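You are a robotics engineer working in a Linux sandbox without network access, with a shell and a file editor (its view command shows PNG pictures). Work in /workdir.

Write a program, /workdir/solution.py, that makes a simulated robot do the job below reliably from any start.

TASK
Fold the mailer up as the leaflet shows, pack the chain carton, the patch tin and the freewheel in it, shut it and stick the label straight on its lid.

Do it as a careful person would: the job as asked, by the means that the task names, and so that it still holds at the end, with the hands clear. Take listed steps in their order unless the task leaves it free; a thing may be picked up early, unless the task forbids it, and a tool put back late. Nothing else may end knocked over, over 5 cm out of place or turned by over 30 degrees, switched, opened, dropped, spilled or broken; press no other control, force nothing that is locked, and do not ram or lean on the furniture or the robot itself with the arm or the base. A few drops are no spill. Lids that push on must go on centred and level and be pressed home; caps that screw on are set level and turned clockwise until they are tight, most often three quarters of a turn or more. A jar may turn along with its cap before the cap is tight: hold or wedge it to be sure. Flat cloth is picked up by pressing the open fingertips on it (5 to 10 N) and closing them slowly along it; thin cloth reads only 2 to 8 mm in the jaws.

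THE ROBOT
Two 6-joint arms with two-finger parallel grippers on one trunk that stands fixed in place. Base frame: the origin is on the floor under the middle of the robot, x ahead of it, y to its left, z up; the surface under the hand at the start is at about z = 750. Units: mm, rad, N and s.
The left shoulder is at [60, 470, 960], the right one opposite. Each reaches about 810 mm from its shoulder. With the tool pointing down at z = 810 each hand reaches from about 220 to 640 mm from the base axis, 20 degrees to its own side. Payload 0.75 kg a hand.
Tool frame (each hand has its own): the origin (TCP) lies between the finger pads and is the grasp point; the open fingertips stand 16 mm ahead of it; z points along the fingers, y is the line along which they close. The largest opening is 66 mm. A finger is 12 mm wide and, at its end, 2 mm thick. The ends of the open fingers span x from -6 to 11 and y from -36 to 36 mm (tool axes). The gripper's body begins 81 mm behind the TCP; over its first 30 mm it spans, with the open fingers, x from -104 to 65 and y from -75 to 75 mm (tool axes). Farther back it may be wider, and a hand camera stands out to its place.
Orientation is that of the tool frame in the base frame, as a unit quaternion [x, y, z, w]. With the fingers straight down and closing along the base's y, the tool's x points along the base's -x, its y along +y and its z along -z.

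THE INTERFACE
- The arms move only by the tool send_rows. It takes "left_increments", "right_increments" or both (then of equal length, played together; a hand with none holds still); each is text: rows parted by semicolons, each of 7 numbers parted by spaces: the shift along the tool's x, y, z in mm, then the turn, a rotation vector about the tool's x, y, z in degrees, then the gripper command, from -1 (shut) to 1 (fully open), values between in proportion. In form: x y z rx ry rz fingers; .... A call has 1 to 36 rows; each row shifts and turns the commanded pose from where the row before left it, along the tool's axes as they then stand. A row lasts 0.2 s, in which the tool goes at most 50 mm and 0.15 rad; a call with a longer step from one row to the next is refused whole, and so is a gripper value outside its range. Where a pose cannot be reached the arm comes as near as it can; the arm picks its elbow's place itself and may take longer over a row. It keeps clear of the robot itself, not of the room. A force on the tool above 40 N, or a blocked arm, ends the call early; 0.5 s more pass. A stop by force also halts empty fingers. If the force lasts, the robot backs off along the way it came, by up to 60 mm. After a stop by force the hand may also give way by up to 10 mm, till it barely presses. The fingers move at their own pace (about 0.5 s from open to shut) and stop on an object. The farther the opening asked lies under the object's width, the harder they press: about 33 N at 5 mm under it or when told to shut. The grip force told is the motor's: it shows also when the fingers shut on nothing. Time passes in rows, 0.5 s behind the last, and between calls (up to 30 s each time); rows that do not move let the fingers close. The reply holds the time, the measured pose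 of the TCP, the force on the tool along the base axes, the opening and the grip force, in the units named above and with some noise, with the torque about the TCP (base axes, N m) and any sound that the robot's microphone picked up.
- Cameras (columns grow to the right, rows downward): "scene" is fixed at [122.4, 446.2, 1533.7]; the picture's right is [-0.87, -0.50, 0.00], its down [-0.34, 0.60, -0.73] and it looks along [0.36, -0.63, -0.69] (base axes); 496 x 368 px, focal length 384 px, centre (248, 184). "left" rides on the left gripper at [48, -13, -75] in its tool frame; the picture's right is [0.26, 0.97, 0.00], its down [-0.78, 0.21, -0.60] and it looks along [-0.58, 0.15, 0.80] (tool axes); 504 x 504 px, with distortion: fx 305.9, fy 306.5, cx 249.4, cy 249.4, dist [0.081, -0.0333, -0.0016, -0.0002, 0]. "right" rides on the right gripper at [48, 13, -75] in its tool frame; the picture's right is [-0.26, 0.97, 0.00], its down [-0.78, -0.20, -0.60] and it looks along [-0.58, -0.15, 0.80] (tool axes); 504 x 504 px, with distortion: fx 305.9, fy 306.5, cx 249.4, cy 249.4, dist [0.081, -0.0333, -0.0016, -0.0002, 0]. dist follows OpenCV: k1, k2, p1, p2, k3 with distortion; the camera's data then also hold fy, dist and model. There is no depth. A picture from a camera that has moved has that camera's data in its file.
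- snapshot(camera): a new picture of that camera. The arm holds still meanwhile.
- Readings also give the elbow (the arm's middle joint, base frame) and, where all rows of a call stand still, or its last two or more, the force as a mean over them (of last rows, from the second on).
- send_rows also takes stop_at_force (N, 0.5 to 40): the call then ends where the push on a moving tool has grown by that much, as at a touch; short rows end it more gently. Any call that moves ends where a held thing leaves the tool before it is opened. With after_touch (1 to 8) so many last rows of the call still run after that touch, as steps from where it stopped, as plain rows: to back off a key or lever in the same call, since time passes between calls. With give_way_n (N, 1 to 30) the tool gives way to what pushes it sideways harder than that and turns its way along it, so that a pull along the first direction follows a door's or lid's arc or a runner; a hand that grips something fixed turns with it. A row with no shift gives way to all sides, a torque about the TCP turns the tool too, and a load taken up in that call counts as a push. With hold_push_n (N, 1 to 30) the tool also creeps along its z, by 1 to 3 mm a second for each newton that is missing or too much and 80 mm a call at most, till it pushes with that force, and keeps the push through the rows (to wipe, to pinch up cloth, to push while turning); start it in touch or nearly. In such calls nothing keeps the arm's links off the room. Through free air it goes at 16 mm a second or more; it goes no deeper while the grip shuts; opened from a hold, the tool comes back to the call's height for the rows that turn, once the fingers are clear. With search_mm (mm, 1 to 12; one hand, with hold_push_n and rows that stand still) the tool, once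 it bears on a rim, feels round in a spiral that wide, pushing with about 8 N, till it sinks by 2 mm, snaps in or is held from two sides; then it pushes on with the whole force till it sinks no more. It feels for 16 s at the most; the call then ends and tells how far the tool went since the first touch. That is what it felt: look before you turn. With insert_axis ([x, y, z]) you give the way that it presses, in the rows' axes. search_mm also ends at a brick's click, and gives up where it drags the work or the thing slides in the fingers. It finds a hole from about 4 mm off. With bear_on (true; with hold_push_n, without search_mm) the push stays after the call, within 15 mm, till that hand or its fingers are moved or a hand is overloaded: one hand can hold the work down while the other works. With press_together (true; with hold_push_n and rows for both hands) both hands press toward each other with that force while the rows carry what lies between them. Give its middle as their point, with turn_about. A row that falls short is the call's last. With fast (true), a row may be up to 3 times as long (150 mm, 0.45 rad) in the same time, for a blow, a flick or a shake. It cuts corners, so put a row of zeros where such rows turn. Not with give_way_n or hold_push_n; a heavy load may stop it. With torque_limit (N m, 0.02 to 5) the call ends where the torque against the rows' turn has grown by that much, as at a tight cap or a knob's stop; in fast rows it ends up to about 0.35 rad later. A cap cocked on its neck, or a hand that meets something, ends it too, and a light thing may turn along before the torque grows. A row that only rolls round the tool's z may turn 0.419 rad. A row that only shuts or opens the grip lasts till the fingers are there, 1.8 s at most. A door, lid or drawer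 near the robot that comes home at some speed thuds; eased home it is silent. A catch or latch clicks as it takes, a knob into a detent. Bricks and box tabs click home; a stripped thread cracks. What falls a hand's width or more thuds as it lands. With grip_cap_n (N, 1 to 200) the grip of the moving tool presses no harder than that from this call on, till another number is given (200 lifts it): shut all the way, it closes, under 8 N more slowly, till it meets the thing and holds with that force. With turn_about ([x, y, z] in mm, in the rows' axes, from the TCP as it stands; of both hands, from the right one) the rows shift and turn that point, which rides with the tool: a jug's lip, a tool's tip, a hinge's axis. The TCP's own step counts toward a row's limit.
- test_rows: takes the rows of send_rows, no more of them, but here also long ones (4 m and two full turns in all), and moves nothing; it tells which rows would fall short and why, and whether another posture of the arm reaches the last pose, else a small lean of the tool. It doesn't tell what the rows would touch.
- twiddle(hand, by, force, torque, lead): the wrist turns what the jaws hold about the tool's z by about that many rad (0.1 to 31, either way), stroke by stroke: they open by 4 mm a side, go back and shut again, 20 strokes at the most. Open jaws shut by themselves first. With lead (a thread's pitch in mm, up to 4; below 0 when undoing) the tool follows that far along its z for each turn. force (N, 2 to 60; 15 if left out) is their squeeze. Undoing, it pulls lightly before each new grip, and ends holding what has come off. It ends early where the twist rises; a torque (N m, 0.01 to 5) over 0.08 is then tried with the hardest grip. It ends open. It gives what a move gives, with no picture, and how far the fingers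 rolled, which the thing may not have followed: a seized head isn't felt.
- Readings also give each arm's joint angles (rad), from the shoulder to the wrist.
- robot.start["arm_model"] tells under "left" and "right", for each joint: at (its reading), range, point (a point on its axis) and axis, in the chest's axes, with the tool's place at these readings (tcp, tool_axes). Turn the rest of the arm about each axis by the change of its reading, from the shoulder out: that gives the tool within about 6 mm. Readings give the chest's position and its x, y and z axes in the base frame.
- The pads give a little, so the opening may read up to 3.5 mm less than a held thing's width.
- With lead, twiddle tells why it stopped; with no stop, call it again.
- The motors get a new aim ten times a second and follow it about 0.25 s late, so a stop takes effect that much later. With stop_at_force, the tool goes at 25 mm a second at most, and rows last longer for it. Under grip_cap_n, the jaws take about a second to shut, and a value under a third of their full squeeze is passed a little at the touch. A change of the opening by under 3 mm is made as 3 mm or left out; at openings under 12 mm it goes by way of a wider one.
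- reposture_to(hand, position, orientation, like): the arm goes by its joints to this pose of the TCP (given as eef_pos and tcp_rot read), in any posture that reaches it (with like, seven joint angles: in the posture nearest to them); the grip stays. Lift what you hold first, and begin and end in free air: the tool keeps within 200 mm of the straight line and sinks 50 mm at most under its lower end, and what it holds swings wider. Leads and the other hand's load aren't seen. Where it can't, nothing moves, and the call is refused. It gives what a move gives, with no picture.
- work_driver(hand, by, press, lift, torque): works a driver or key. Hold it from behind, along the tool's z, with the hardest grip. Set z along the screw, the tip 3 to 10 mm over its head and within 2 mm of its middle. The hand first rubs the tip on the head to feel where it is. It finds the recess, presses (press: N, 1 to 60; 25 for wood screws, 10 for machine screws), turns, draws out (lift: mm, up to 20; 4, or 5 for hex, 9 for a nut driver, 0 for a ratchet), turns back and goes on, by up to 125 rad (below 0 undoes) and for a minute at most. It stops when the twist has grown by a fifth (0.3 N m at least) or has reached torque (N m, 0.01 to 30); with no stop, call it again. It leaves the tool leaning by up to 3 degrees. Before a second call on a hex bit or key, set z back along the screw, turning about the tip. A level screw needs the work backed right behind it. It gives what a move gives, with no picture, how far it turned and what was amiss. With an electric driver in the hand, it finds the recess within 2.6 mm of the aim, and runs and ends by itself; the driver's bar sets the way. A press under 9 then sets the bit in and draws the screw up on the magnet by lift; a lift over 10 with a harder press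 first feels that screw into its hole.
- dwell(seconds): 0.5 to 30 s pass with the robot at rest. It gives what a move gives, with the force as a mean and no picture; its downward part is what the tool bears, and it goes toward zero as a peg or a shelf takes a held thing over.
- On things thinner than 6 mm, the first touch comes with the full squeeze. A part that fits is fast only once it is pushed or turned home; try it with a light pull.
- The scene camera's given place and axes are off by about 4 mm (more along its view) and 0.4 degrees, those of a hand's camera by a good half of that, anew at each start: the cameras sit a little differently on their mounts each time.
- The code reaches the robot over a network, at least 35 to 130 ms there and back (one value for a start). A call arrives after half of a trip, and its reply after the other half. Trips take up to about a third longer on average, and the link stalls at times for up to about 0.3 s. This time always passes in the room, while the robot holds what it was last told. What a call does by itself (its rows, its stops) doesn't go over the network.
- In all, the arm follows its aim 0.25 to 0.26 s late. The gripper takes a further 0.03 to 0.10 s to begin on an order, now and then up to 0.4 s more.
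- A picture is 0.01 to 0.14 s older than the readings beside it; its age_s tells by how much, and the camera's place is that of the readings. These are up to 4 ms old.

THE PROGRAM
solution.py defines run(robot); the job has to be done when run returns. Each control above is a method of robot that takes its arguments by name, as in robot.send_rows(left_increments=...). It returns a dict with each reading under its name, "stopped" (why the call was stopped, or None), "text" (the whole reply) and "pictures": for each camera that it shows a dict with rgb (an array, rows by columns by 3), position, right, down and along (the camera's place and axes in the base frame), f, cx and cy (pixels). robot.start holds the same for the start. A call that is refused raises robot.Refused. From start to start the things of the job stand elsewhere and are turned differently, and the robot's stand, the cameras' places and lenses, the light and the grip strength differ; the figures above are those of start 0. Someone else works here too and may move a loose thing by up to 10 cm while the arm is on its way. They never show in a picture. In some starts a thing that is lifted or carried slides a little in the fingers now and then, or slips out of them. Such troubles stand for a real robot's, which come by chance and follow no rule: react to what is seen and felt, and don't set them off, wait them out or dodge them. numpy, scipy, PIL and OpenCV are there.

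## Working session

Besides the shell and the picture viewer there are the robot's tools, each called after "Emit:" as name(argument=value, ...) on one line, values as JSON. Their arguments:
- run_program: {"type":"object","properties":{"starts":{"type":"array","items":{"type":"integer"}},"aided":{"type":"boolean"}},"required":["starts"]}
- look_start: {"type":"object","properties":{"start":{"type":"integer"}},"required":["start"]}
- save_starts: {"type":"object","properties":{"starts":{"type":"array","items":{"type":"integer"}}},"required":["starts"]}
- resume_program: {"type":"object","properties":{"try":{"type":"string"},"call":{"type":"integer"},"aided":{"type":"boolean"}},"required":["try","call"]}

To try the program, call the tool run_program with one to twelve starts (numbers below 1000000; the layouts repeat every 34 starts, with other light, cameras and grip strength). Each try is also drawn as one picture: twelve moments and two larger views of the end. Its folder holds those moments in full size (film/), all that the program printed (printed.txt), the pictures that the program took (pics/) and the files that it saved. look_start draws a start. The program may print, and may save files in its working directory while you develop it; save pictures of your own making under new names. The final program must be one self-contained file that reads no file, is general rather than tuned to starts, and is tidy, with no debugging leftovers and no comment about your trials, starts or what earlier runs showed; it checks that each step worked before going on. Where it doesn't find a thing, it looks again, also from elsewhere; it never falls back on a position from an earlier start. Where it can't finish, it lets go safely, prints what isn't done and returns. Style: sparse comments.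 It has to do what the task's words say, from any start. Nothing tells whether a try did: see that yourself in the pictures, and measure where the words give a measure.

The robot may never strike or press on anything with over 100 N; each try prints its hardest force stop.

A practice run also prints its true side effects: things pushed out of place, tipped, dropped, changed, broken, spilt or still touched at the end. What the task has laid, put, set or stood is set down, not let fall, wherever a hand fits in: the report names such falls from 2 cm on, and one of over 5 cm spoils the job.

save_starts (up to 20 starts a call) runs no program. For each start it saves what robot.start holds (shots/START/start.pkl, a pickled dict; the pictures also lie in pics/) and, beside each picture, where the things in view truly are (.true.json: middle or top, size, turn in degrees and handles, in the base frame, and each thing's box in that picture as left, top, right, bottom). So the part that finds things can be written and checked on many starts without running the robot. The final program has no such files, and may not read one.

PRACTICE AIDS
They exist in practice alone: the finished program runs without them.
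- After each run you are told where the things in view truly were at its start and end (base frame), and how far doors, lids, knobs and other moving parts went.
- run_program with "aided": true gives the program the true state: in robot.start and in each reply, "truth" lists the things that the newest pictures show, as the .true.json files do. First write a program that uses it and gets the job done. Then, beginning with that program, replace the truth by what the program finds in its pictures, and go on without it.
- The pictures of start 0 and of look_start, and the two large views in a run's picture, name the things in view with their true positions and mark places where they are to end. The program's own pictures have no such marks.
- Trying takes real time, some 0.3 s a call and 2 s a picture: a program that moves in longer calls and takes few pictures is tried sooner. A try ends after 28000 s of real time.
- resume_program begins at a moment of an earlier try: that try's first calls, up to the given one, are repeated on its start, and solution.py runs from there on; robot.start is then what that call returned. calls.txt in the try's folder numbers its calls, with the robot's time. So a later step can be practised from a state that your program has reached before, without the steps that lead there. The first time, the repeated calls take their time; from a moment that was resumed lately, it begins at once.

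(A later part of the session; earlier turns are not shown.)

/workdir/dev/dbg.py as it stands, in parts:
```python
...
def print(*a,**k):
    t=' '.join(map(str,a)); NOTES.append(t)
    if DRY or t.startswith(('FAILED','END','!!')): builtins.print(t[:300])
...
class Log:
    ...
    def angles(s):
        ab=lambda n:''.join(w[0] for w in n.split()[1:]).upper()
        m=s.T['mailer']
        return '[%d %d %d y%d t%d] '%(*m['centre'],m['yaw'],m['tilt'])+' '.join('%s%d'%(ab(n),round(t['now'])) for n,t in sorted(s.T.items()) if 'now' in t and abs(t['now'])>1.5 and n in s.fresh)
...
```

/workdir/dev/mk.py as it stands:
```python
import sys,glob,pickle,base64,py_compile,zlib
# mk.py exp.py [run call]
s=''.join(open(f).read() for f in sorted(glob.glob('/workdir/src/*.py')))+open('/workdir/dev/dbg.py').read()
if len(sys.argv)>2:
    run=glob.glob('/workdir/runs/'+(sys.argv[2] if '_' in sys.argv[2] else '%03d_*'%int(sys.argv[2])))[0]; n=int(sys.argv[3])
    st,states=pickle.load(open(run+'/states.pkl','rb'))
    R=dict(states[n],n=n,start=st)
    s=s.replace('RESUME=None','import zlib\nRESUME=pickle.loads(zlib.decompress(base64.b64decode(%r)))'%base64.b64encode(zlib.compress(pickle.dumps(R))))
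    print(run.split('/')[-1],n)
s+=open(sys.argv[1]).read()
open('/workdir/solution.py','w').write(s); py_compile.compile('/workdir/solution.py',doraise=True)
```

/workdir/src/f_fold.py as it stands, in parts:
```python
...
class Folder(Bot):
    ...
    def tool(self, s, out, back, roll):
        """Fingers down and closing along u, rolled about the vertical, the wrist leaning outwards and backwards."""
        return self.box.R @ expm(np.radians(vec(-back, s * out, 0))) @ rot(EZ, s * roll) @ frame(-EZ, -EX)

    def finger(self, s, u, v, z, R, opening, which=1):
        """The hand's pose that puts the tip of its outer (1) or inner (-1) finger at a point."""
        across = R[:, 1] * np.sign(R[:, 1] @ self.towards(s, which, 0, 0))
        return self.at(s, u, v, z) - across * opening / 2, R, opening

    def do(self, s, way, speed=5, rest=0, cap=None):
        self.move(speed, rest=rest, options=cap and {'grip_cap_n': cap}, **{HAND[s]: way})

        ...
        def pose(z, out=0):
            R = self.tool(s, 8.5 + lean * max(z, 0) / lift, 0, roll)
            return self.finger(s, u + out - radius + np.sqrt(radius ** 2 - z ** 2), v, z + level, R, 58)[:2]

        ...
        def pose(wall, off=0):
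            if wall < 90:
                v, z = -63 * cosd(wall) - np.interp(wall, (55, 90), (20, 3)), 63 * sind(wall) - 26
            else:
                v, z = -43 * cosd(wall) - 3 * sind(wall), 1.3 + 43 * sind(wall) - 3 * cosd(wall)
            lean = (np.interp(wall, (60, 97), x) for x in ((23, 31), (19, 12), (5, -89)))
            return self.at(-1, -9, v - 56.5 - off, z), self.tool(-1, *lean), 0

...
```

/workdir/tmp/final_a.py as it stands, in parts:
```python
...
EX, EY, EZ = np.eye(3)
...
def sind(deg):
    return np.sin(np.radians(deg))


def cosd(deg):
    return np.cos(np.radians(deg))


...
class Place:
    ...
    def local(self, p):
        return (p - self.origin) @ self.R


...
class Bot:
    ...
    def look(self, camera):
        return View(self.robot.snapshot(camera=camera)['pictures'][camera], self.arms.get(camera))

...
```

Emit:
run_program(starts=[312,311,310], aided=true)

```text
start 312: the program ran to its end; ended at 1435 s after 544 calls; force stops 0; side effects: none; picture: runs/137_start312/film.png
truly, at the start (base frame, mm): mailer middle [386.0, -155.0, 751.0], turned -93.0 degrees; chain carton middle [546.0, 124.0, 759.0], turned -148.0 degrees; mailer inside top [390.0, -155.0, 753.0], turned -93.0 degrees; patch tin middle [636.0, 250.0, 758.0], turned 63.0 degrees; freewheel middle [388.0, 163.0, 758.0], turned -174.0 degrees; label middle [401.0, -515.0, 825.0], turned -99.0 degrees; mailer left inner wall middle [396.0, 39.0, 751.0], turned to 0.0 degrees (shut 90.0, open 0.0); mailer left wall top middle [394.0, 5.0, 751.0], turned to 0.0 degrees (shut 90.0, open 0.0); mailer left front ear middle [305.0, -36.0, 751.0], turned to -0.0 degrees (shut 90.0, open 0.0); mailer left outer wall middle [392.0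, -30.0, 751.0], turned to -0.0 degrees (shut 90.0, open 0.0); mailer left back ear middle [478.0, -45.0, 751.0], turned to 0.0 degrees (shut 90.0, open 0.0); mailer front wall middle [298.0, -150.0, 751.0], turned to 0.0 degrees (shut 90.0, open 0.0); mailer right front ear middle [293.0, -265.0, 751.0], turned to -0.0 degrees (shut 90.0, open 0.0); mailer right outer wall middle [379.0, -280.0, 751.0], turned to -0.0 degrees (shut 90.0, open 0.0); mailer back wall middle [474.0, -159.0, 751.0], turned to -0.0 degrees (shut 90.0, open 0.0); mailer right wall top middle [377.0, -315.0, 751.0], turned to 0.0 degrees (shut 90.0, open 0.0)
truly, at the end (base frame, mm): label middle [386.0, -54.0, 814.0], turned -91.0 degrees; mailer right wall top middle [381.0, -121.0, 815.0], turned to 86.3 degrees (shut 90.0, open 0.0); mailer right outer wall middle [380.0, -124.0, 783.0], turned to 89.6 degrees (shut 90.0, open 0.0); mailer right lid wing middle [382.0, -113.0, 789.0], turned to 89.0 degrees (shut 90.0, open 0.0); mailer right inner wall middle [381.0, -117.0, 784.0], turned to 93.0 degrees (shut 90.0, open 0.0); mailer left wall top middle [386.0, 60.0, 814.0], turned to 93.5 degrees (shut 90.0, open 0.0); mailer left outer wall middle [386.0, 63.0, 783.0], turned to 89.6 degrees (shut 90.0, open 0.0); mailer left inner wall middle [386.0, 56.0, 783.0], turned to 85.8 degrees (shut 90.0, open 0.0); mailer left lid wing middle [387.0, 50.0, 789.0], turned to 93.5 degrees (shut 90.0, open 0.0); mailer lid middle [384.0, -30.0, 812.0], turned to 91.5 degrees (shut 90.0, open 0.0); mailer front wall middle [326.0, -29.0, 783.0], turned to 89.4 degrees (shut 90.0, open 0.0); mailer tuck flap middle [329.0, -29.0, 782.0], turned to 88.1 degrees (shut 90.0, open 0.0);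 mailer back wall middle [439.0, -32.0, 783.0], turned to 90.9 degrees (shut 90.0, open 0.0); label feeder middle [441.0, -521.0, 787.0], turned -99.0 degrees
truly, parts that move: mailer left inner wall turns from 90 (shut) to 0 (open) degrees: 0 at the start, 0 to 110.6 on the way, 85.8 at the end; mailer left wall top turns from 90 (shut) to 0 (open) degrees: 0 at the start, -0.1 to 98.2 on the way, 93.5 at the end; mailer left front ear turns from 90 (shut) to 0 (open) degrees: -0 at the start, -61.3 to 150.6 on the way, 89.5 at the end; mailer left outer wall turns from 90 (shut) to 0 (open) degrees: -0 at the start, -0 to 90.4 on the way, 89.6 at the end; mailer left back ear turns from 90 (shut) to 0 (open) degrees: 0 at the start, 0 to 172 on the way, 89.5 at the end; mailer front wall turns from 90 (shut) to 0 (open) degrees: 0 at the start, -0.1 to 155.5 on the way, 89.4 at the end; mailer right front ear turns from 90 (shut) to 0 (open) degrees: -0 at the start, -60.5 to 151.5 on the way, 89.5 at the end; mailer right outer wall turns from 90 (shut) to 0 (open) degrees: -0 at the start, -0 to 91 on the way, 89.6 at the end
END 544 1434.9 [382 -26 751 y-91 t0] BW91 FW89 LIW86 LLW94 LOW90 LWT94 L92 RIW93 RLW89 ROW90 RWT86 TF88

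start 311: the program ran to its end; ended at 1364 s after 517 calls; force stops 0; side effects: none; picture: runs/137_start311/film.png
truly, at the start (base frame, mm): mailer middle [263.0, -184.0, 751.0], turned -101.0 degrees; chain carton middle [583.0, 156.0, 759.0], turned -55.0 degrees; mailer inside top [267.0, -185.0, 753.0], turned -101.0 degrees; patch tin middle [458.0, 130.0, 758.0], turned -125.0 degrees; freewheel middle [241.0, 92.0, 758.0], turned 60.0 degrees; label middle [386.0, -462.0, 825.0], turned -100.0 degrees; mailer left inner wall middle [300.0, 6.0, 751.0], turned to 0.0 degrees (shut 90.0, open 0.0); mailer left wall top middle [293.0, -27.0, 751.0], turned to 0.0 degrees (shut 90.0, open 0.0); mailer left outer wall middle [286.0, -62.0, 751.0], turned to -0.0 degrees (shut 90.0, open 0.0); mailer left back ear middle [370.0, -88.0, 751.0], turned to 0.0 degrees (shut 90.0, open 0.0); mailer left front ear middle [199.0, -55.0, 751.0], turned to -0.0 degrees (shut 90.0, open 0.0); mailer left lid wing middle [454.0, -114.0, 751.0], turned to 0.0 degrees (shut 90.0, open 0.0); mailer right back ear middle [326.0, -314.0, 751.0], turned to 0.0 degrees (shut 90.0, open 0.0); mailer right lid wing middle [414.0, -321.0, 751.0], turned to 0.0 degrees (shut 90.0, open 0.0); label feeder middle [426.0, -469.0, 787.0], turned -100.0 degrees; mailer right outer wall middle [239.0, -307.0, 751.0], turned to -0.0 degrees (shut 90.0, open 0.0)
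truly, at the end (base frame, mm): label middle [381.0, -41.0, 814.0], turned -90.0 degrees; mailer right wall top middle [380.0, -113.0, 815.0], turned to 86.3 degrees (shut 90.0, open 0.0); mailer right outer wall middle [380.0, -117.0, 783.0], turned to 89.6 degrees (shut 90.0, open 0.0); mailer right lid wing middle [381.0, -105.0, 789.0], turned to 89.0 degrees (shut 90.0, open 0.0); mailer right inner wall middle [380.0, -109.0, 784.0], turned to 93.0 degrees (shut 90.0, open 0.0); mailer left wall top middle [380.0, 67.0, 815.0], turned to 88.8 degrees (shut 90.0, open 0.0); mailer left outer wall middle [380.0, 70.0, 783.0], turned to 89.6 degrees (shut 90.0, open 0.0); mailer left inner wall middle [380.0, 63.0, 784.0], turned to 90.5 degrees (shut 90.0, open 0.0); mailer left lid wing middle [381.0, 56.0, 789.0], turned to 98.0 degrees (shut 90.0, open 0.0); label feeder middle [426.0, -470.0, 787.0], turned -100.0 degrees; mailer lid middle [380.0, -23.0, 812.0], turned to 91.5 degrees (shut 90.0, open 0.0); mailer front wall middle [323.0, -23.0, 783.0], turned to 89.4 degrees (shut 90.0, open 0.0); mailer tuck flap middle [326.0, -23.0, 782.0], turned to 88.1 degrees (shut 90.0, open 0.0); mailer back wall middle [436.0, -23.0, 783.0], turned to 90.9 degrees (shut 90.0, open 0.0); mailer leaflet middle [721.0, -198.0, 883.0], turned -98.0 degrees
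truly, parts that move: mailer left inner wall turns from 90 (shut) to 0 (open) degrees: 0 at the start, 0 to 110.7 on the way, 90.5 at the end; mailer left wall top turns from 90 (shut) to 0 (open) degrees: 0 at the start, -0.1 to 89 on the way, 88.8 at the end; mailer left outer wall turns from 90 (shut) to 0 (open) degrees: -0 at the start, -0 to 90.4 on the way, 89.6 at the end; mailer left back ear turns from 90 (shut) to 0 (open) degrees: 0 at the start, 0 to 172 on the way, 89.5 at the end; mailer left front ear turns from 90 (shut) to 0 (open) degrees: -0 at the start, -46.6 to 151.3 on the way, 89.5 at the end; mailer left lid wing turns from 90 (shut) to 0 (open) degrees: 0 at the start, -0.3 to 164.1 on the way, 98 at the end; mailer right back ear turns from 90 (shut) to 0 (open) degrees: 0 at the start, -0.1 to 172 on the way, 89.6 at the end; mailer right lid wing turns from 90 (shut) to 0 (open) degrees: 0 at the start, -5.2 to 101.5 on the way, 89 at the end
END 517 1363.7 [379 -22 751 y-90 t0] BW91 FW89 LIW90 LLW98 LOW90 LWT89 L92 RIW93 RLW89 ROW90 RWT86 TF88

start 310: the program ran to its end; ended at 1659 s after 635 calls; force stops 0; side effects: none; picture: runs/137_start310/film.png
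truly, at the start (base frame, mm): mailer middle [312.0, -130.0, 751.0], turned -68.0 degrees; chain carton middle [549.0, 129.0, 759.0], turned -4.0 degrees; mailer inside top [316.0, -129.0, 753.0], turned -68.0 degrees; patch tin middle [452.0, 244.0, 758.0], turned -100.0 degrees; freewheel middle [339.0, 257.0, 758.0], turned 132.0 degrees; label middle [544.0, -439.0, 825.0], turned -117.0 degrees; mailer back wall middle [394.0, -98.0, 751.0], turned to -0.0 degrees (shut 90.0, open 0.0); mailer front wall middle [231.0, -162.0, 751.0], turned to 0.0 degrees (shut 90.0, open 0.0); mailer right outer wall middle [358.0, -246.0, 751.0], turned to -0.0 degrees (shut 90.0, open 0.0); mailer right back ear middle [435.0, -205.0, 751.0], turned to 0.0 degrees (shut 90.0, open 0.0); mailer left back ear middle [350.0, 9.0, 751.0], turned to 0.0 degrees (shut 90.0, open 0.0); mailer left inner wall middle [241.0, 51.0, 751.0], turned to 0.0 degrees (shut 90.0, open 0.0); mailer left outer wall middle [266.0, -14.0, 751.0], turned to -0.0 degrees (shut 90.0, open 0.0); mailer right front ear middle [274.0, -269.0, 751.0], turned to -0.0 degrees (shut 90.0, open 0.0); mailer left wall top middle [253.0, 19.0, 751.0], turned to 0.0 degrees (shut 90.0, open 0.0); mailer right wall top middle [371.0, -279.0, 751.0], turned to 0.0 degrees (shut 90.0, open 0.0)
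truly, at the end (base frame, mm): label middle [384.0, -51.0, 814.0], turned -88.0 degrees; mailer right wall top middle [381.0, -122.0, 815.0], turned to 86.0 degrees (shut 90.0, open 0.0); mailer right outer wall middle [381.0, -125.0, 783.0], turned to 89.6 degrees (shut 90.0, open 0.0); mailer right lid wing middle [382.0, -114.0, 789.0], turned to 89.0 degrees (shut 90.0, open 0.0); mailer right inner wall middle [381.0, -118.0, 784.0], turned to 93.4 degrees (shut 90.0, open 0.0); mailer left wall top middle [381.0, 59.0, 815.0], turned to 81.2 degrees (shut 90.0, open 0.0); mailer left outer wall middle [381.0, 62.0, 783.0], turned to 89.6 degrees (shut 90.0, open 0.0); mailer left inner wall middle [381.0, 55.0, 785.0], turned to 98.1 degrees (shut 90.0, open 0.0); mailer lid middle [381.0, -31.0, 812.0], turned to 91.5 degrees (shut 90.0, open 0.0); mailer front wall middle [324.0, -32.0, 783.0], turned to 89.4 degrees (shut 90.0, open 0.0); mailer tuck flap middle [327.0, -32.0, 782.0], turned to 88.1 degrees (shut 90.0, open 0.0); mailer back wall middle [437.0, -31.0, 783.0], turned to 90.9 degrees (shut 90.0, open 0.0); label feeder middle [582.0, -457.0, 787.0], turned -118.0 degrees; mailer leaflet middle [770.0, -126.0, 883.0], turned -90.0 degrees
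truly, parts that move: mailer back wall turns from 90 (shut) to 0 (open) degrees: -0 at the start, -0.1 to 91.2 on the way, 90.9 at the end; mailer front wall turns from 90 (shut) to 0 (open) degrees: 0 at the start, 0 to 155 on the way, 89.4 at the end; mailer right outer wall turns from 90 (shut) to 0 (open) degrees: -0 at the start, -0 to 91 on the way, 89.6 at the end; mailer right back ear turns from 90 (shut) to 0 (open) degrees: 0 at the start, -0.1 to 172 on the way, 89.5 at the end; mailer left back ear turns from 90 (shut) to 0 (open) degrees: 0 at the start, 0 to 172 on the way, 89.5 at the end; mailer left inner wall turns from 90 (shut) to 0 (open) degrees: 0 at the start, 0 to 110 on the way, 98.1 at the end; mailer left outer wall turns from 90 (shut) to 0 (open) degrees: -0 at the start, -0.1 to 90.6 on the way, 89.6 at the end; mailer right front ear turns from 90 (shut) to 0 (open) degrees: -0 at the start, -58.9 to 151.8 on the way, 89.5 at the end
!! 195 overfold_front (): the front has sprung back
!! 224 overfold_front (): the front has sprung back
!! 260 overfold_front (): the front has sprung back
END 635 1659.1 [380 -29 751 y-90 t0] BW91 FW89 LIW98 LOW90 LWT81 L92 RIW93 RLW89 ROW90 RWT86 TF88
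```

```bash
cd /workdir && for r in 312 311; do grep -A6 " closed [rl] \[-\?[12][09]" runs/137_start$r/notes.txt | cut -c1-190; done; echo; sed -n '/raise l/,/ear over/p' runs/137_start310/notes.txt | cut -c1-190 | head -50
```

```text
210 closed r [202.9 -14.5   3.7] e[7.3 0.5 0.4] F[ 19 -10  13] w53 [351 -34 751 y-89 t0] FW89 LBE102 LFE90 RFE90 
211 pried r [181.7 -15.1  49. ] e[ 2.9 -0.1  0.7] F[ 9 -4 -3] w43 [351 -32 751 y-90 t0] FW89 LBE102 LFE90 RFE90 RIW-13 ROW53 RWT-45 
213 side r [203.5 -15.3  16.3] e[ 1.4 -0.3 -1. ] F[-1  2  3] w58 [352 -33 751 y-90 t0] FW89 LBE102 LFE90 ROW23 RWT-23 
214 swung r [130.2 -15.2 115.6] e[ 2.  -0.2 -2.9] F[ 1  0 -7] w58 [352 -33 751 y-90 t0] FW89 LBE102 LFE90 RFE90 RIW5 ROW60 RWT-5 
215 side r [ 67.  -15.5  61.7] e[10.7  1.2 -3.3] F[19 -9  9] w59 [352 -33 751 y-90 t0] FW88 LBE102 LFE90 RFE109 ROW91 RWT-16 
225 == t630 v4 s0.18 err [ 0.5 -1.5  1. ] RO-11 RT+19 | [353 -34 752 y-90 t0] FW88 LFE90 RBE102 RFE90 ROW48 RWT-16 
229 pinched l [-98.4  97.5  35.9] e[-0.2  3.3  1.5] F[13 15  0] w2 [356 -34 751 y-90 t0] FW88 LBE76 RBE102 RFE86 ROW47 RWT-16 
--
277 closed l [-198.1  -13.7    4.2] e[-2.4  1.4  0.9] F[-15  -7   9] w53 [355 -35 751 y-88 t0] FW88 LFE89 RBE90 RFE90 RIW93 ROW90 RWT87 
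278 pried l [-176.   -12.4   51.8] e[2.8 2.6 3.5] F[-4 -1 -4] w39 [356 -37 751 y-88 t0] FW88 LFE89 LIW34 LWT23 RBE90 RFE90 RIW93 ROW90 RWT87 
280 side l [-202.1  -13.4   19.1] e[0.1 1.6 1.8] F[3 2 4] w58 [356 -37 751 y-88 t0] FW88 LIW13 LWT7 RBE90 RFE90 RIW93 ROW90 RWT87 
281 swung l [-132.   -13.6  117.2] e[-3.8  1.4 -1.2] F[-8 -7 -1] w59 [356 -37 752 y-88 t0] FW88 LFE89 LIW28 LWT19 RBE90 RFE90 RIW93 ROW90 RWT87 
282 side l [-64.1 -11.7  64.3] e[-7.8  4.9 -0.8] F[-17  -4   4] w59 [358 -37 751 y-89 t0] LBE90 LFE90 LIW13 LOW90 LWT8 RBE90 RFE90 RIW93 ROW90 RWT87 
290 == t822 v2 s0.12 err [-0.4 -3.5  0.8] LID-6 LI-8 | [358 -38 751 y-89 t0] BW87 FW88 LIW13 RBE90 RFE90 RIW93 ROW90 RWT87 
304 == t859 v2 s0.17 err [-0.5 -2.1  0.5] LO+5 LI-8 | [346 -25 751 y-91 t0] LIW13 LOW48 LWT8 RBE90 RFE90 RIW94 ROW90 RWT87 
206 closed r [200.4 -14.6   4.5] e[4.8 0.4 1.2] F[ 17 -10  15] w55 [352 -28 751 y-90 t0] FW90 LBE102 LFE90 RFE90 
207 pried r [180.1 -14.2  50.3] e[1.3 0.8 2. ] F[ 8 -4 -2] w51 [352 -28 751 y-90 t0] FW90 LBE102 LFE90 RFE90 RIW31 RWT15 
209 side r [202.1 -15.   17.3] e[-0. -0. -0.] F[-2  2  2] w58 [352 -28 751 y-90 t0] FW90 LBE102 LFE90 RIW10 
210 swung r [130.7 -14.5 116.3] e[ 2.5  0.5 -2.2] F[ 2  0 -7] w58 [352 -28 751 y-91 t0] FW90 LBE102 LFE90 RFE90 RIW24 ROW44 RWT10 
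211 side r [ 64.9 -14.   61.4] e[ 8.6  2.6 -3.6] F[19 -8  6] w59 [352 -28 751 y-91 t0] FW90 LBE102 LFE90 RFE101 RIW12 ROW91 
217 == t625 v2 s0.21 err [ 0.  -2.  -0.3] RI-6 | [352 -27 752 y-90 t0] LFE90 RBE102 RFE90 RIW12 ROW49 
221 pinched l [-98.9  96.3  34.6] e[-0.6  2.1  0.2] F[ 9 12  0] w2 [352 -28 751 y-91 t0] FW89 LBE77 RBE102 RFE88 RIW12 ROW49 
--
269 closed l [-195.8  -14.4    4. ] e[-0.2  0.6  0.8] F[-8 -2  8] w52 [357 -31 751 y-88 t0] FW88 LFE90 RBE90 RFE90 RIW94 ROW90 RWT87 
270 pried l [-176.2  -13.6   52.2] e[2.6 1.4 3.9] F[-5  0 -3] w37 [358 -32 751 y-88 t0] FW88 LFE90 LIW21 LWT33 RBE90 RFE90 RIW94 ROW90 RWT87 
272 side l [-201.6  -17.3   16.9] e[ 0.6 -2.3 -0.4] F[1 1 4] w58 [358 -32 751 y-88 t0] FW88 LIW6 LWT12 RBE90 RFE90 RIW94 ROW90 RWT87 
273 swung l [-128.9  -13.1  117. ] e[-0.7  1.9 -1.4] F[-7 -5  0] w59 [358 -32 752 y-88 t0] FW88 LIW15 LOW36 LWT29 RBE90 RFE90 RIW94 ROW90 RWT87 
274 side l [-61.1 -12.4  64.5] e[-4.8  4.2 -0.6] F[-14  -4   5] w60 [359 -33 751 y-89 t0] LBE90 LFE90 LIW6 LOW90 LWT14 RBE90 RFE90 RIW94 ROW90 RWT87 
282 == t816 v2 s0.15 err [-1.  -0.   0.5]  | [360 -34 751 y-89 t0] BW87 FW88 LIW6 RBE90 RFE90 RIW94 ROW90 RWT87 
284 upright l [-127.8   -0.2   85.8] e[-1.2  1.3  0.6] F[-8 -4  2] w56 [360 -33 751 y-89 t0] LBE91 LFE90 LIW8 LOW81 RBE90 RFE90 RIW94 ROW90 RWT87 

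170 raise l [-91.6 -17.9  25.5] e[-1.6 -2.4  3.2] F[4 3 9] w2 [349 -28 751 y-92 t0] FW76 LBE102 LFE91 RBE102 
177 == t445 v2 s0.22 err [ 1.  -2.5 -0.8]  | [344 -32 752 y-89 t0] LBE102 LFE-6 RBE102 
182 over l [ 13.6 -19.2  25.6] e[ 4.6 -0.7  4.1] F[-1 -6 10] w0 [346 -30 751 y-89 t0] FW153 LBE102 LFE-52 RBE102 RFE-51 
187 == t491 v2 s0.22 err [ 0.  -3.  -0.3]  | [346 -30 751 y-90 t0] LBE102 LFE-12 RBE102 RFE-26 
195 == t501 v4 s0.23 err [ 0.  -2.5 -0.3]  | [346 -30 751 y-90 t0] LBE102 LFE-12 RBE102 RFE-26 
!! 195 overfold_front (): the front has sprung back
Trying again: the front has sprung back.
206 == t519 v4 s0.23 err [ 1.  -2.5  0. ]  | [346 -30 751 y-90 t0] LBE102 LFE-12 RBE102 RFE-26 
211 over l [ 11.5 -18.7  25.4] e[ 2.5 -0.3  3.8] F[-2 -6 10] w0 [349 -26 751 y-90 t0] FW152 LBE102 LFE-52 RBE102 RFE-50 
216 == t565 v2 s0.23 err [ 0.5 -2.5 -0.3]  | [349 -26 751 y-90 t0] LBE102 LFE-12 RBE102 RFE-27 
224 == t575 v4 s0.23 err [ 0.5 -3.   0. ]  | [349 -26 751 y-90 t0] LBE102 LFE-12 RBE102 RFE-27 
!! 224 overfold_front (): the front has sprung back
Trying again: the front has sprung back.
235 == t592 v4 s0.23 err [ 1. -3.  0.]  | [349 -26 751 y-90 t0] LBE102 LFE-12 RBE102 RFE-27 
242 survey {'patch': (451, 247, 81), 'freew': (602, 284, 0), 'chain': (353, 290, 1)}
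247 over l [ 14.3 -19.3  25. ] e[ 5.3 -0.9  3.5] F[-4 -6 10] w0 [351 -24 751 y-90 t0] FW154 LBE102 LFE-56 RBE102 RFE-54 
252 == t654 v2 s0.24 err [ 0.  -3.  -0.5]  | [350 -24 751 y-90 t0] LBE102 LFE-16 RBE102 RFE-28 
260 == t664 v4 s0.24 err [ 1.  -2.  -0.5]  | [350 -24 751 y-90 t0] LBE102 LFE-16 RBE102 RFE-28 
!! 260 overfold_front (): the front has sprung back
Trying again: the front has sprung back.
271 == t682 v4 s0.24 err [ 1.  -2.5 -0.5]  | [350 -24 751 y-90 t0] LBE102 LFE-16 RBE102 RFE-28 
278 survey {'patch': (451, 246, 81), 'freew': (602, 284, 0), 'chain': (353, 290, 1)}
283 over l [ 12.  -18.8  24.2] e[ 3.  -0.4  2.6] F[-3 -5  8] w0 [351 -24 751 y-90 t0] FW155 LBE102 LFE-60 RBE102 RFE-59 
288 == t744 v2 s0.23 err [ 0.  -3.  -0.5]  | [351 -24 751 y-90 t0] LBE102 LFE-20 RBE102 RFE-32 
294 ear over l [-62.2 -40.6  33.2] e[-8.5  5.5 -1.3] F[-1  4  0] w4 [353 -22 751 y-90 t0] FW85 LFE152 RBE102 RFE-32 
```

```bash
cd /workdir && sed -n 195,225p runs/136_start312/calls.txt | tr '\n' ';'; echo; sed -n 200,222p runs/137_start312/calls.txt | tr '\n' ';'; echo; head -3 runs/136_start312/calls.txt; grep -h -B3 -A1 " swung r" runs/12[13]_*/notes.txt runs/132_*/notes.txt | grep -v "^--" | sed -E 's/ (FW|BW|[LR][BF]E|[LR]LW|L|TF)-?[0-9]+//g; s/^[0-9]+ (\w+) r .* (w[0-9]+) \[.*t0\]/\1 \2/' | grep -v closed | paste - - - - | head -50; for f in runs/12[13]_*/notes.txt runs/132_*/notes.txt; do grep -m1 -A1 " over l" $f | tail -1 | sed -E 's/.*err \[[^]]*\]//; s/\[.*\]//; s/ [LR]BE[0-9]+//g'; done | tr '\n' ';'
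```

```text
195 558.5 s dwell;196 562.1 s send_rows;197 568.8 s send_rows;198 568.9 s snapshot;199 569.0 s snapshot;200 576.5 s send_rows;201 578.5 s send_rows;202 582.5 s send_rows;203 584.1 s send_rows;204 586.1 s send_rows;205 591.1 s send_rows;206 592.9 s send_rows;207 594.5 s send_rows;208 600.9 s send_rows;209 607.8 s send_rows;210 612.3 s dwell;211 616.5 s send_rows;212 623.3 s send_rows;213 623.4 s snapshot;214 623.5 s snapshot;215 626.2 s send_rows;216 626.3 s snapshot;217 626.4 s snapshot;218 628.4 s send_rows;219 631.4 s send_rows;220 631.4 s snapshot;221 631.5 s snapshot;222 634.2 s send_rows;223 634.3 s snapshot;224 634.4 s snapshot;225 636.5 s send_rows;
200 560.7 s dwell;201 564.3 s send_rows;202 571.0 s send_rows;203 571.1 s snapshot;204 571.2 s snapshot;205 572.9 s snapshot;206 578.7 s send_rows;207 580.7 s send_rows;208 584.8 s send_rows;209 586.4 s send_rows;210 588.4 s send_rows;211 593.2 s send_rows;212 594.4 s send_rows;213 596.3 s send_rows;214 602.8 s send_rows;215 609.6 s send_rows;216 614.2 s dwell;217 618.3 s send_rows;218 625.2 s send_rows;219 625.3 s snapshot;220 625.4 s snapshot;221 627.9 s send_rows;222 628.0 s snapshot;
1 2.2 s send_rows
2 4.4 s send_rows
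3 4.5 s snapshot
pried w53 RIW34 RWT11 	side w58 RIW12 	swung w58 RIW25 ROW46 RWT8 	side w59 RIW14 ROW91 
pried w54 RIW26 RWT17 stops so far: 1, the hardest at 40 N	side w58 RIW8 RWT3 stops so far: 1, the hardest at 40 N	swung w58 RIW18 ROW46 RWT12 stops so far: 1, the hardest at 40 N	side w59 RIW9 ROW91 RWT4 stops so far: 1, the hardest at 40 N
pried w54 RIW33 RWT13 	side w58 RIW12 	swung w58 RIW24 ROW46 RWT9 	side w60 RIW13 ROW91 
pried w50 RIW31 RWT15 	side w58 RIW10 	swung w58 RIW23 ROW45 RWT10 	side w59 RIW12 ROW91 
pried w53 RIW31 RWT11 	side w58 RIW11 	swung w59 RIW24 ROW44 RWT10 	side w60 RIW12 ROW91 
pried w52 RIW29 RWT15 	side w58 RIW9 	swung w58 RIW21 ROW46 RWT10 	side w60 RIW11 ROW91 RWT2 
pried w50 RIW34 RWT14 	side w58 RIW12 	swung w59 RIW26 ROW44 RWT9 	side w59 RIW13 ROW90 
pried w51 RIW32 RWT14 	side w58 RIW11 	swung w58 RIW24 ROW45 RWT9 	side w60 RIW13 ROW91 
pried w38 RIW-11 ROW55 RWT-49 	side w58 ROW22 RWT-24 	swung w58 RIW5 ROW59 RWT-5 	side w59 ROW91 RWT-16 
!! 221 lift_side (1,): the right outer has sprung back	232 == t628 v4 s0.20 err [-0.5 -1.5  0. ] RO-21 RT+19 RI+22 | [348 -34 751 y-89 t0] ROW48 RWT-16 	side w58 ROW26 RWT-22 	swung w58 ROW66 RWT-14 
side w59 ROW91 RWT-16 	259 == t709 v4 s0.20 err [-0.5 -1.5 -0.3] RO-18 RT+19 RI+14 | [348 -34 752 y-89 t0] ROW49 RWT-16 	266 survey {'patch': (603, 298, -1), 'freew': (412, 311, 0), 'chain': (517, 268, 91)}	side w58 ROW27 RWT-22 
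swung w58 ROW66 RWT-13 	side w59 ROW91 RWT-16 	pried w45 RIW-14 ROW51 RWT-42 	side w58 RIW-2 ROW21 RWT-17 
swung w58 RIW4 ROW58 RWT-2 	side w59 ROW91 RWT-12 	pried w52 RIW32 RWT15 	side w58 RIW11 
swung w58 RIW24 ROW45 RWT9 	side w59 RIW12 ROW91 	pried w46 RIW44 RWT7 	side w58 RIW18 
swung w58 RIW34 ROW40 RWT9 	side w60 RIW18 ROW91 	pried w40 RIW-10 ROW54 RWT-49 	side w58 ROW23 RWT-24 
swung w58 RIW5 ROW59 RWT-4 	side w60 ROW91 RWT-15 	pried w44 RIW38 RWT9 	side w58 RIW15 
swung w59 RIW32 ROW39 RWT10 	side w60 RIW16 ROW91 	pried w40 RIW-11 ROW55 RWT-49 	side w58 ROW25 RWT-24 
swung w58 RIW5 ROW60 RWT-6 	side w59 ROW91 RWT-17 	pried w38 RIW34 ROW6 RWT16 	side w58 RIW13 RWT2 
swung w58 RIW27 ROW42 RWT12 	side w60 RIW14 ROW91 RWT3 	pried w38 RIW48 RWT5 	side w58 RIW20 
swung w58 RIW40 ROW36 RWT10 	side w59 RIW20 ROW91 	pried w54 RIW29 RWT14 	side w58 RIW10 
swung w58 RIW22 ROW45 RWT10 	side w59 RIW11 ROW91 	pried w45 RIW40 RWT13 	side w58 RIW15 
swung w58 RIW32 ROW40 RWT10 	side w59 RIW16 ROW90 	pried w52 RIW32 RWT14 	side w58 RIW11 
swung w59 RIW24 ROW46 RWT8 	side w60 RIW13 ROW91 	pried w52 RIW31 RWT15 	side w58 RIW10 
swung w59 RIW23 ROW46 RWT8 	side w60 RIW12 ROW91 	pried w31 	side w58 
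swung w58 	side w58 	pried w52 RIW24 RWT19 	side w58 RIW6 RWT4 
swung w58 RIW17 ROW44 RWT14 	side w60 RIW8 ROW90 RWT6 	pried w60 RIW30 RWT12 	side w58 RIW14 
swung w59 RIW29 ROW44 RWT9 	side w60 RIW16 ROW91 	pried w43 RIW39 RWT14 	side w58 RIW16 
swung w58 RIW31 ROW40 RWT9 	side w60 RIW16 ROW91 	pried w45 RIW31 ROW5 RWT16 	side w58 RIW11 RWT2 
swung w58 RIW22 ROW45 RWT11 	side w59 RIW12 ROW91 RWT3 	pried w55 RIW26 RWT17 	side w58 RIW8 RWT4 
swung w58 RIW18 ROW46 RWT12 	side w59 RIW9 ROW91 RWT4 	pried w55 RIW31 RWT15 	side w58 RIW15 
swung w58 RIW31 ROW41 RWT9 	side w60 RIW16 ROW91 	pried w51 RIW30 RWT15 	side w58 RIW10 
swung w59 RIW22 ROW44 RWT11 	side w60 RIW11 ROW91 RWT3 	pried w55 RIW26 RWT15 	side w58 RIW8 
swung w58 RIW18 ROW47 RWT9 	side w59 RIW9 ROW91 	pried w37 RIW-12 ROW56 RWT-49 	side w58 ROW23 RWT-25 
swung w58 RIW5 ROW60 RWT-6 	side w59 ROW91 RWT-17 	pried w55 RIW30 RWT14 	side w59 RIW10 
swung w59 RIW21 ROW46 RWT9 	side w60 RIW11 ROW91 	pried w58 RIW29 RWT12 	side w58 RIW14 
swung w58 RIW30 ROW42 RWT10 	side w60 RIW15 ROW91 	pried w39 RIW-12 ROW58 RWT-52 	side w59 ROW24 RWT-26 
swung w59 RIW5 ROW61 RWT-6 	side w60 ROW91 RWT-17 	pried w54 RIW32 RWT13 	side w58 RIW11 
swung w59 RIW23 ROW46 RWT9 	side w61 RIW12 ROW91 		
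 RB+7 |  FW92 LFE-16 RFE-29 ;  |  LFE-16 RFE-29 stops so far: 1, the hardest at 40 N;  |  LFE-18 RFE-30 ; RF-5 |  LFE-16 RFE-30 ;  |  LFE-15 RFE-29 ;  |  LFE-5 RFE-20 ;  |  LFE-18 RFE-30 ; RF+13 |  LFE-12 RFE-27 ;  |  LFE-6 RFE-21 ;  |  LFE-14 RFE-28 ;  |  LFE-8 RFE-24 ;  |  LFE-14 RFE-28 ;  |  LFE-23 RFE-35 ;  |  LFE-21 RFE-33 ; RB+9 |  LFE-6 RFE-20 ;  |  LFE-9 RFE-25 ;  |  LFE-6 RFE-21 ;  |  LFE-25 RFE-35 ;  |  LFE-20 RFE-31 ;  |  LFE-7 RFE-22 ;  |  LFE-12 RFE-28 ;  |  LFE-7 RFE-22 ;  |  LFE-19 RFE-31 ;  |  LFE-14 RFE-28 ;  |  LFE-24 RFE-35 ; RB+7 |  LFE-6 RFE-19 ;  |  LFE-19 RFE-31 ;  |  LFE-7 RFE-22 ;  |  LFE-22 RFE-34 ;  |  LFE-19 RFE-32 ; RB+6 |  LFE-12 RFE-27 ;  |  LFE-14 RFE-28 ;  |  LFE-26 RFE-36 ;  |  LFE-16 RFE-30 ;  |  LFE-9 RFE-24 ;  |  LFE-19 RFE-31 ;
```

```bash
cd /workdir && sed -n '/^def track/,/^def [a-z_]*(.*):$/p' src/e_eye.py | head -70; cat > dev/e72.py <<'E'
QUIET=()
def show(b,tag):
    robot=b.robot; b.look('scene'); a=b.arms[b.last]
    builtins.print(robot.n,tag,b.box.local(a.pose[0]),np.round(np.array(b.reply[b.last+'_force'])@b.box.R),'w%d'%a.width,re.sub(r' (FW|BW|[LR][BF]E|[LR]LW|L|TF)-?[0-9]+|\[.*\]','',robot.angles()))
@guarded
def run(b,robot,V):
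    s=1; b.last='right'
    def tip(angle, r, out, back=0):
        return b.finger(s, 93.3 + r * cosd(angle), -15, r * sind(angle), b.tool(s, out, back, 0), 58)
    show(b,'pried')
    b.do(s, [(*tip(17, 136, 10), 0 * EZ)], 7, cap=200)
    b.do(s, [tip(6, 138, 24), tip(1.2, 134, 30)], 7)
    show(b,'side')
    for part in PARTS:
        b.do(s, [tip(*x) for x in part], 5); show(b,str(part[-1]))
PARTS=[[(1.2, 125, 30), (4, 122, 30), (11, 121, 30), (25, 121, 32)],[(45, 121, 32), (60, 119, 32)],[(47, 92, 32, -5)],[(38, 70, 32, -5)],[(40, 57, 32, -8)],[(60, 58, 30, -12), (80, 58, 22, -21), (99, 58, 16, -24)]]
E
python dev/mk.py dev/e72.py 137_start312 211
```

```text
def track(views, place, folds, loose, reach):
    """Fit the mailer's place and its loose folds, starting from what is expected. Gives both and a score."""
    coarse, rough, fine = ([Edges(view, blur) for view in views] for blur in (4, 2, 1))
    firm = [name for name in PANELS if not any(name in carried_by(other) for other in loose)]
    if reach > 12:
        place = fit_place(coarse, place, folds, firm, reach, 30, 6)[0]
    place = fit_place(rough, place, folds, firm, 12, 6, 3)[0]
    place = fit_place(fine, place, folds, firm, 3, 1.5, 1)[0]
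    found = dict(folds)
    for edges in (rough, rough, fine):
        for name in filter(loose.__contains__, PANELS):
            angles = found[name] + np.arange(-3, 4) if edges is fine else np.arange(*FOLD_RANGES[name.split()[-1]], 3)
            scores = [outline_score(edges, place, {**found, name: a}) - min(abs(a - folds[name]) / 5, 4)
                      for a in angles]
            found[name] = angles[np.argmax(scores)]
    place, score = fit_place(fine, place, found, PANELS, 2, 1, .5)
    return place, found, score
137_start312 211
```

Emit:
resume_program(try="136_start312", call=205, aided=true)

```text
start 312: the program ran to its end; ended at 611 s after 16 calls; force stops 0; side effects: spares box is still touched; spares box right front ear is still touched; picture: runs/138_start312/film.png
truly, at the start (base frame, mm): mailer middle [386.0, -155.0, 751.0], turned -93.0 degrees; chain carton middle [546.0, 124.0, 759.0], turned -148.0 degrees; mailer inside top [390.0, -155.0, 753.0], turned -93.0 degrees; patch tin middle [636.0, 250.0, 758.0], turned 63.0 degrees; freewheel middle [388.0, 163.0, 758.0], turned -174.0 degrees; label middle [401.0, -515.0, 825.0], turned -99.0 degrees; mailer left inner wall middle [396.0, 39.0, 751.0], turned to 0.0 degrees (shut 90.0, open 0.0); mailer left wall top middle [394.0, 5.0, 751.0], turned to 0.0 degrees (shut 90.0, open 0.0); mailer left front ear middle [305.0, -36.0, 751.0], turned to -0.0 degrees (shut 90.0, open 0.0); mailer left outer wall middle [392.0, -30.0, 751.0], turned to -0.0 degrees (shut 90.0, open 0.0); mailer left back ear middle [478.0, -45.0, 751.0], turned to 0.0 degrees (shut 90.0, open 0.0); mailer front wall middle [298.0, -150.0, 751.0], turned to 0.0 degrees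 (shut 90.0, open 0.0); mailer right front ear middle [293.0, -265.0, 751.0], turned to -0.0 degrees (shut 90.0, open 0.0); mailer right outer wall middle [379.0, -280.0, 751.0], turned to -0.0 degrees (shut 90.0, open 0.0); mailer back wall middle [474.0, -159.0, 751.0], turned to -0.0 degrees (shut 90.0, open 0.0); mailer right wall top middle [377.0, -315.0, 751.0], turned to 0.0 degrees (shut 90.0, open 0.0)
truly, at the end (base frame, mm): mailer middle [354.0, -28.0, 751.0], turned -90.0 degrees; chain carton middle [439.0, 292.0, 759.0], turned 179.0 degrees; mailer inside top [358.0, -28.0, 753.0], turned -90.0 degrees; patch tin middle [636.0, 250.0, 758.0], turned 63.0 degrees; freewheel middle [555.0, 279.0, 758.0], turned -164.0 degrees; label middle [401.0, -515.0, 825.0], turned -99.0 degrees; mailer left outer wall middle [354.0, 97.0, 752.0], turned to 0.2 degrees (shut 90.0, open 0.0); mailer right front ear middle [322.0, -113.0, 783.0], turned to 100.9 degrees (shut 90.0, open 0.0); mailer left front ear middle [322.0, 62.0, 783.0], turned to 89.9 degrees (shut 90.0, open 0.0); mailer left back ear middle [441.0, 57.0, 776.0], turned to 101.8 degrees (shut 90.0, open 0.0); mailer left wall top middle [354.0, 132.0, 752.0], turned to -0.1 degrees (shut 90.0, open 0.0); mailer front wall middle [297.0, -28.0, 783.0], turned to 87.9 degrees (shut 90.0, open 0.0); mailer right outer wall middle [355.0, -152.0, 759.0], turned to 13.6 degrees (shut 90.0, open 0.0); mailer back wall middle [442.0, -27.0, 751.0], turned to 0.0 degrees (shut 90.0, open 0.0); mailer right inner wall middle [355.0, -193.0, 799.0], turned to 67.6 degrees (shut 90.0, open 0.0); mailer left inner wall middle [354.0, 166.0, 752.0], turned to -0.0 degrees (shut 90.0, open 0.0)
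truly, parts that move: mailer left inner wall turns from 90 (shut) to 0 (open) degrees: 0 at the start, 0 to 0.1 on the way, -0 at the end; mailer left wall top turns from 90 (shut) to 0 (open) degrees: 0 at the start, -0.1 to 0 on the way, -0.1 at the end; mailer left front ear turns from 90 (shut) to 0 (open) degrees: -0 at the start, -64.2 to 151.2 on the way, 89.9 at the end; mailer left outer wall turns from 90 (shut) to 0 (open) degrees: -0 at the start, -0 to 0.6 on the way, 0.2 at the end; mailer left back ear turns from 90 (shut) to 0 (open) degrees: 0 at the start, 0 to 172 on the way, 101.8 at the end; mailer front wall turns from 90 (shut) to 0 (open) degrees: 0 at the start, -0.3 to 156.4 on the way, 87.9 at the end; mailer right front ear turns from 90 (shut) to 0 (open) degrees: -0 at the start, -63.5 to 151.4 on the way, 100.9 at the end; mailer right outer wall turns from 90 (shut) to 0 (open) degrees: -0 at the start, -0.1 to 37.1 on the way, 13.6 at the end
212 pried [178.  -12.5  54.5] [14. -9.  8.] w39  RIW52 RWT3
215 side [197.1 -12.   17.3] [-2.  1.  3.] w58  RIW22
217 (25, 121, 32) [173.7 -12.8  64.2] [ 0. -2. -7.] w58  RIW32 ROW9 RWT5
219 (60, 119, 32) [125.1 -11.6 116.8] [ 2. -2. -6.] w58  RIW41 ROW37 RWT8
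221 (47, 92, 32, -5) [128.5 -11.2  83.1] [3. 3. 6.] w58  RIW51 ROW27 RWT11
223 (38, 70, 32, -5) [120.5 -12.1  58.5] [ 6. -5.  5.] w58  RIW94 ROW13 RWT12
225 (40, 57, 32, -8) [110.6 -12.2  51.5] [ 3. -0.  4.] w58  RIW122 ROW14 RWT12
227 (99, 58, 16, -24) [ 53.1 -12.9  64.3] [ 9. -4.  1.] w58  RIW68 ROW14
END 227 611.1 [354 -28 751 y-90 t0] FW88 LBE102 LFE90 RFE101 RIW68 ROW14
```

```bash
cd /workdir && sed -i '$d' dev/e72.py && cat >> dev/e72.py <<'E'
PARTS=[[(1.2, 125, 30), (4, 122, 30), (11, 121, 30), (25, 121, 32),(45, 120, 32), (60, 116, 32)],[(73,110,32,-6)],[(86,103,32,-12)],[(66,104,32,-5)],[(50, 92, 32, -5)],[(41, 70, 32, -5)],[(42, 57, 32, -8)],[(60, 58, 30, -12), (80, 58, 22, -21), (99, 58, 16, -24)]]
E
python dev/mk.py dev/e72.py 137_start312 211
```

```text
137_start312 211
```

Emit:
resume_program(try="136_start312", call=205, aided=true)

```text
start 312: the program ran to its end; ended at 616 s after 20 calls; force stops 0; side effects: spares box is still touched; spares box right front ear is still touched; picture: runs/139_start312/film.png
truly, at the start (base frame, mm): mailer middle [386.0, -155.0, 751.0], turned -93.0 degrees; chain carton middle [546.0, 124.0, 759.0], turned -148.0 degrees; mailer inside top [390.0, -155.0, 753.0], turned -93.0 degrees; patch tin middle [636.0, 250.0, 758.0], turned 63.0 degrees; freewheel middle [388.0, 163.0, 758.0], turned -174.0 degrees; label middle [401.0, -515.0, 825.0], turned -99.0 degrees; mailer left inner wall middle [396.0, 39.0, 751.0], turned to 0.0 degrees (shut 90.0, open 0.0); mailer left wall top middle [394.0, 5.0, 751.0], turned to 0.0 degrees (shut 90.0, open 0.0); mailer left front ear middle [305.0, -36.0, 751.0], turned to -0.0 degrees (shut 90.0, open 0.0); mailer left outer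 wall middle [392.0, -30.0, 751.0], turned to -0.0 degrees (shut 90.0, open 0.0); mailer left back ear middle [478.0, -45.0, 751.0], turned to 0.0 degrees (shut 90.0, open 0.0); mailer front wall middle [298.0, -150.0, 751.0], turned to 0.0 degrees (shut 90.0, open 0.0); mailer right front ear middle [293.0, -265.0, 751.0], turned to -0.0 degrees (shut 90.0, open 0.0); mailer right outer wall middle [379.0, -280.0, 751.0], turned to -0.0 degrees (shut 90.0, open 0.0); mailer back wall middle [474.0, -159.0, 751.0], turned to -0.0 degrees (shut 90.0, open 0.0); mailer right wall top middle [377.0, -315.0, 751.0], turned to 0.0 degrees (shut 90.0, open 0.0)
truly, at the end (base frame, mm): mailer middle [354.0, -28.0, 751.0], turned -90.0 degrees; chain carton middle [439.0, 292.0, 759.0], turned 179.0 degrees; mailer inside top [358.0, -28.0, 753.0], turned -90.0 degrees; patch tin middle [636.0, 250.0, 758.0], turned 63.0 degrees; freewheel middle [555.0, 279.0, 758.0], turned -164.0 degrees; label middle [401.0, -515.0, 825.0], turned -99.0 degrees; mailer left outer wall middle [354.0, 97.0, 752.0], turned to 0.2 degrees (shut 90.0, open 0.0); mailer right front ear middle [322.0, -113.0, 782.0], turned to 101.9 degrees (shut 90.0, open 0.0); mailer left front ear middle [322.0, 62.0, 782.0], turned to 89.9 degrees (shut 90.0, open 0.0); mailer left back ear middle [441.0, 57.0, 776.0], turned to 101.8 degrees (shut 90.0, open 0.0); mailer left wall top middle [354.0, 132.0, 752.0], turned to -0.1 degrees (shut 90.0, open 0.0); mailer front wall middle [297.0, -28.0, 783.0], turned to 88.1 degrees (shut 90.0, open 0.0); mailer right outer wall middle [355.0, -150.0, 764.0], turned to 22.2 degrees (shut 90.0, open 0.0); mailer right inner wall middle [355.0, -184.0,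 809.0], turned to 70.9 degrees (shut 90.0, open 0.0); mailer back wall middle [443.0, -28.0, 751.0], turned to 0.0 degrees (shut 90.0, open 0.0); mailer right wall top middle [355.0, -183.0, 777.0], turned to 0.7 degrees (shut 90.0, open 0.0)
truly, parts that move: mailer left inner wall turns from 90 (shut) to 0 (open) degrees: 0 at the start, 0 to 0 on the way, -0 at the end; mailer left wall top turns from 90 (shut) to 0 (open) degrees: 0 at the start, -0.1 to 0 on the way, -0.1 at the end; mailer left front ear turns from 90 (shut) to 0 (open) degrees: -0 at the start, -0 to 90 on the way, 89.9 at the end; mailer left outer wall turns from 90 (shut) to 0 (open) degrees: -0 at the start, -0 to 0.2 on the way, 0.2 at the end; mailer left back ear turns from 90 (shut) to 0 (open) degrees: 0 at the start, 0 to 101.8 on the way, 101.8 at the end; mailer front wall turns from 90 (shut) to 0 (open) degrees: 0 at the start, 0 to 88.1 on the way, 88.1 at the end; mailer right front ear turns from 90 (shut) to 0 (open) degrees: -0 at the start, -0 to 101.9 on the way, 101.9 at the end; mailer right outer wall turns from 90 (shut) to 0 (open) degrees: -0 at the start, -0.1 to 50.7 on the way, 22.2 at the end
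212 pried [178.  -12.5  54.5] [14. -9.  8.] w39  RIW52 RWT3
215 side [197.2 -11.6  17.6] [-2.  1.  3.] w58  RIW22
217 (60, 116, 32) [122.7 -11.7 114.8] [ 2. -3. -3.] w58  RIW44 ROW36 RWT10
219 (73, 110, 32, -6) [ 98.5 -13.7 118. ] [-1.  5. -2.] w58  RIW54 ROW43 RWT13
221 (86, 103, 32, -12) [ 75.7 -13.9 115. ] [ 6. -4.  4.] w58  RIW66 ROW51 RWT13
223 (66, 104, 32, -5) [106.7 -13.5 108. ] [-2.  2.  2.] w58  RIW58 ROW40 RWT9
225 (50, 92, 32, -5) [123.9 -11.9  85.9] [-1.  1.  5.] w58  RIW52 ROW34 RWT6
227 (41, 70, 32, -5) [120.2 -11.4  61.4] [ 6. -2.  5.] w58  RIW90 ROW22 RWT12
229 (42, 57, 32, -8) [110.1 -11.7  54.1] [3. 2. 5.] w58  RIW128 ROW23 RWT11
231 (99, 58, 16, -24) [ 52.3 -13.   64. ] [ 8. -4.  2.] w58  RIW71 ROW22
END 231 615.7 [354 -28 751 y-90 t0] FW88 LBE102 LFE90 RIW71 ROW22
```

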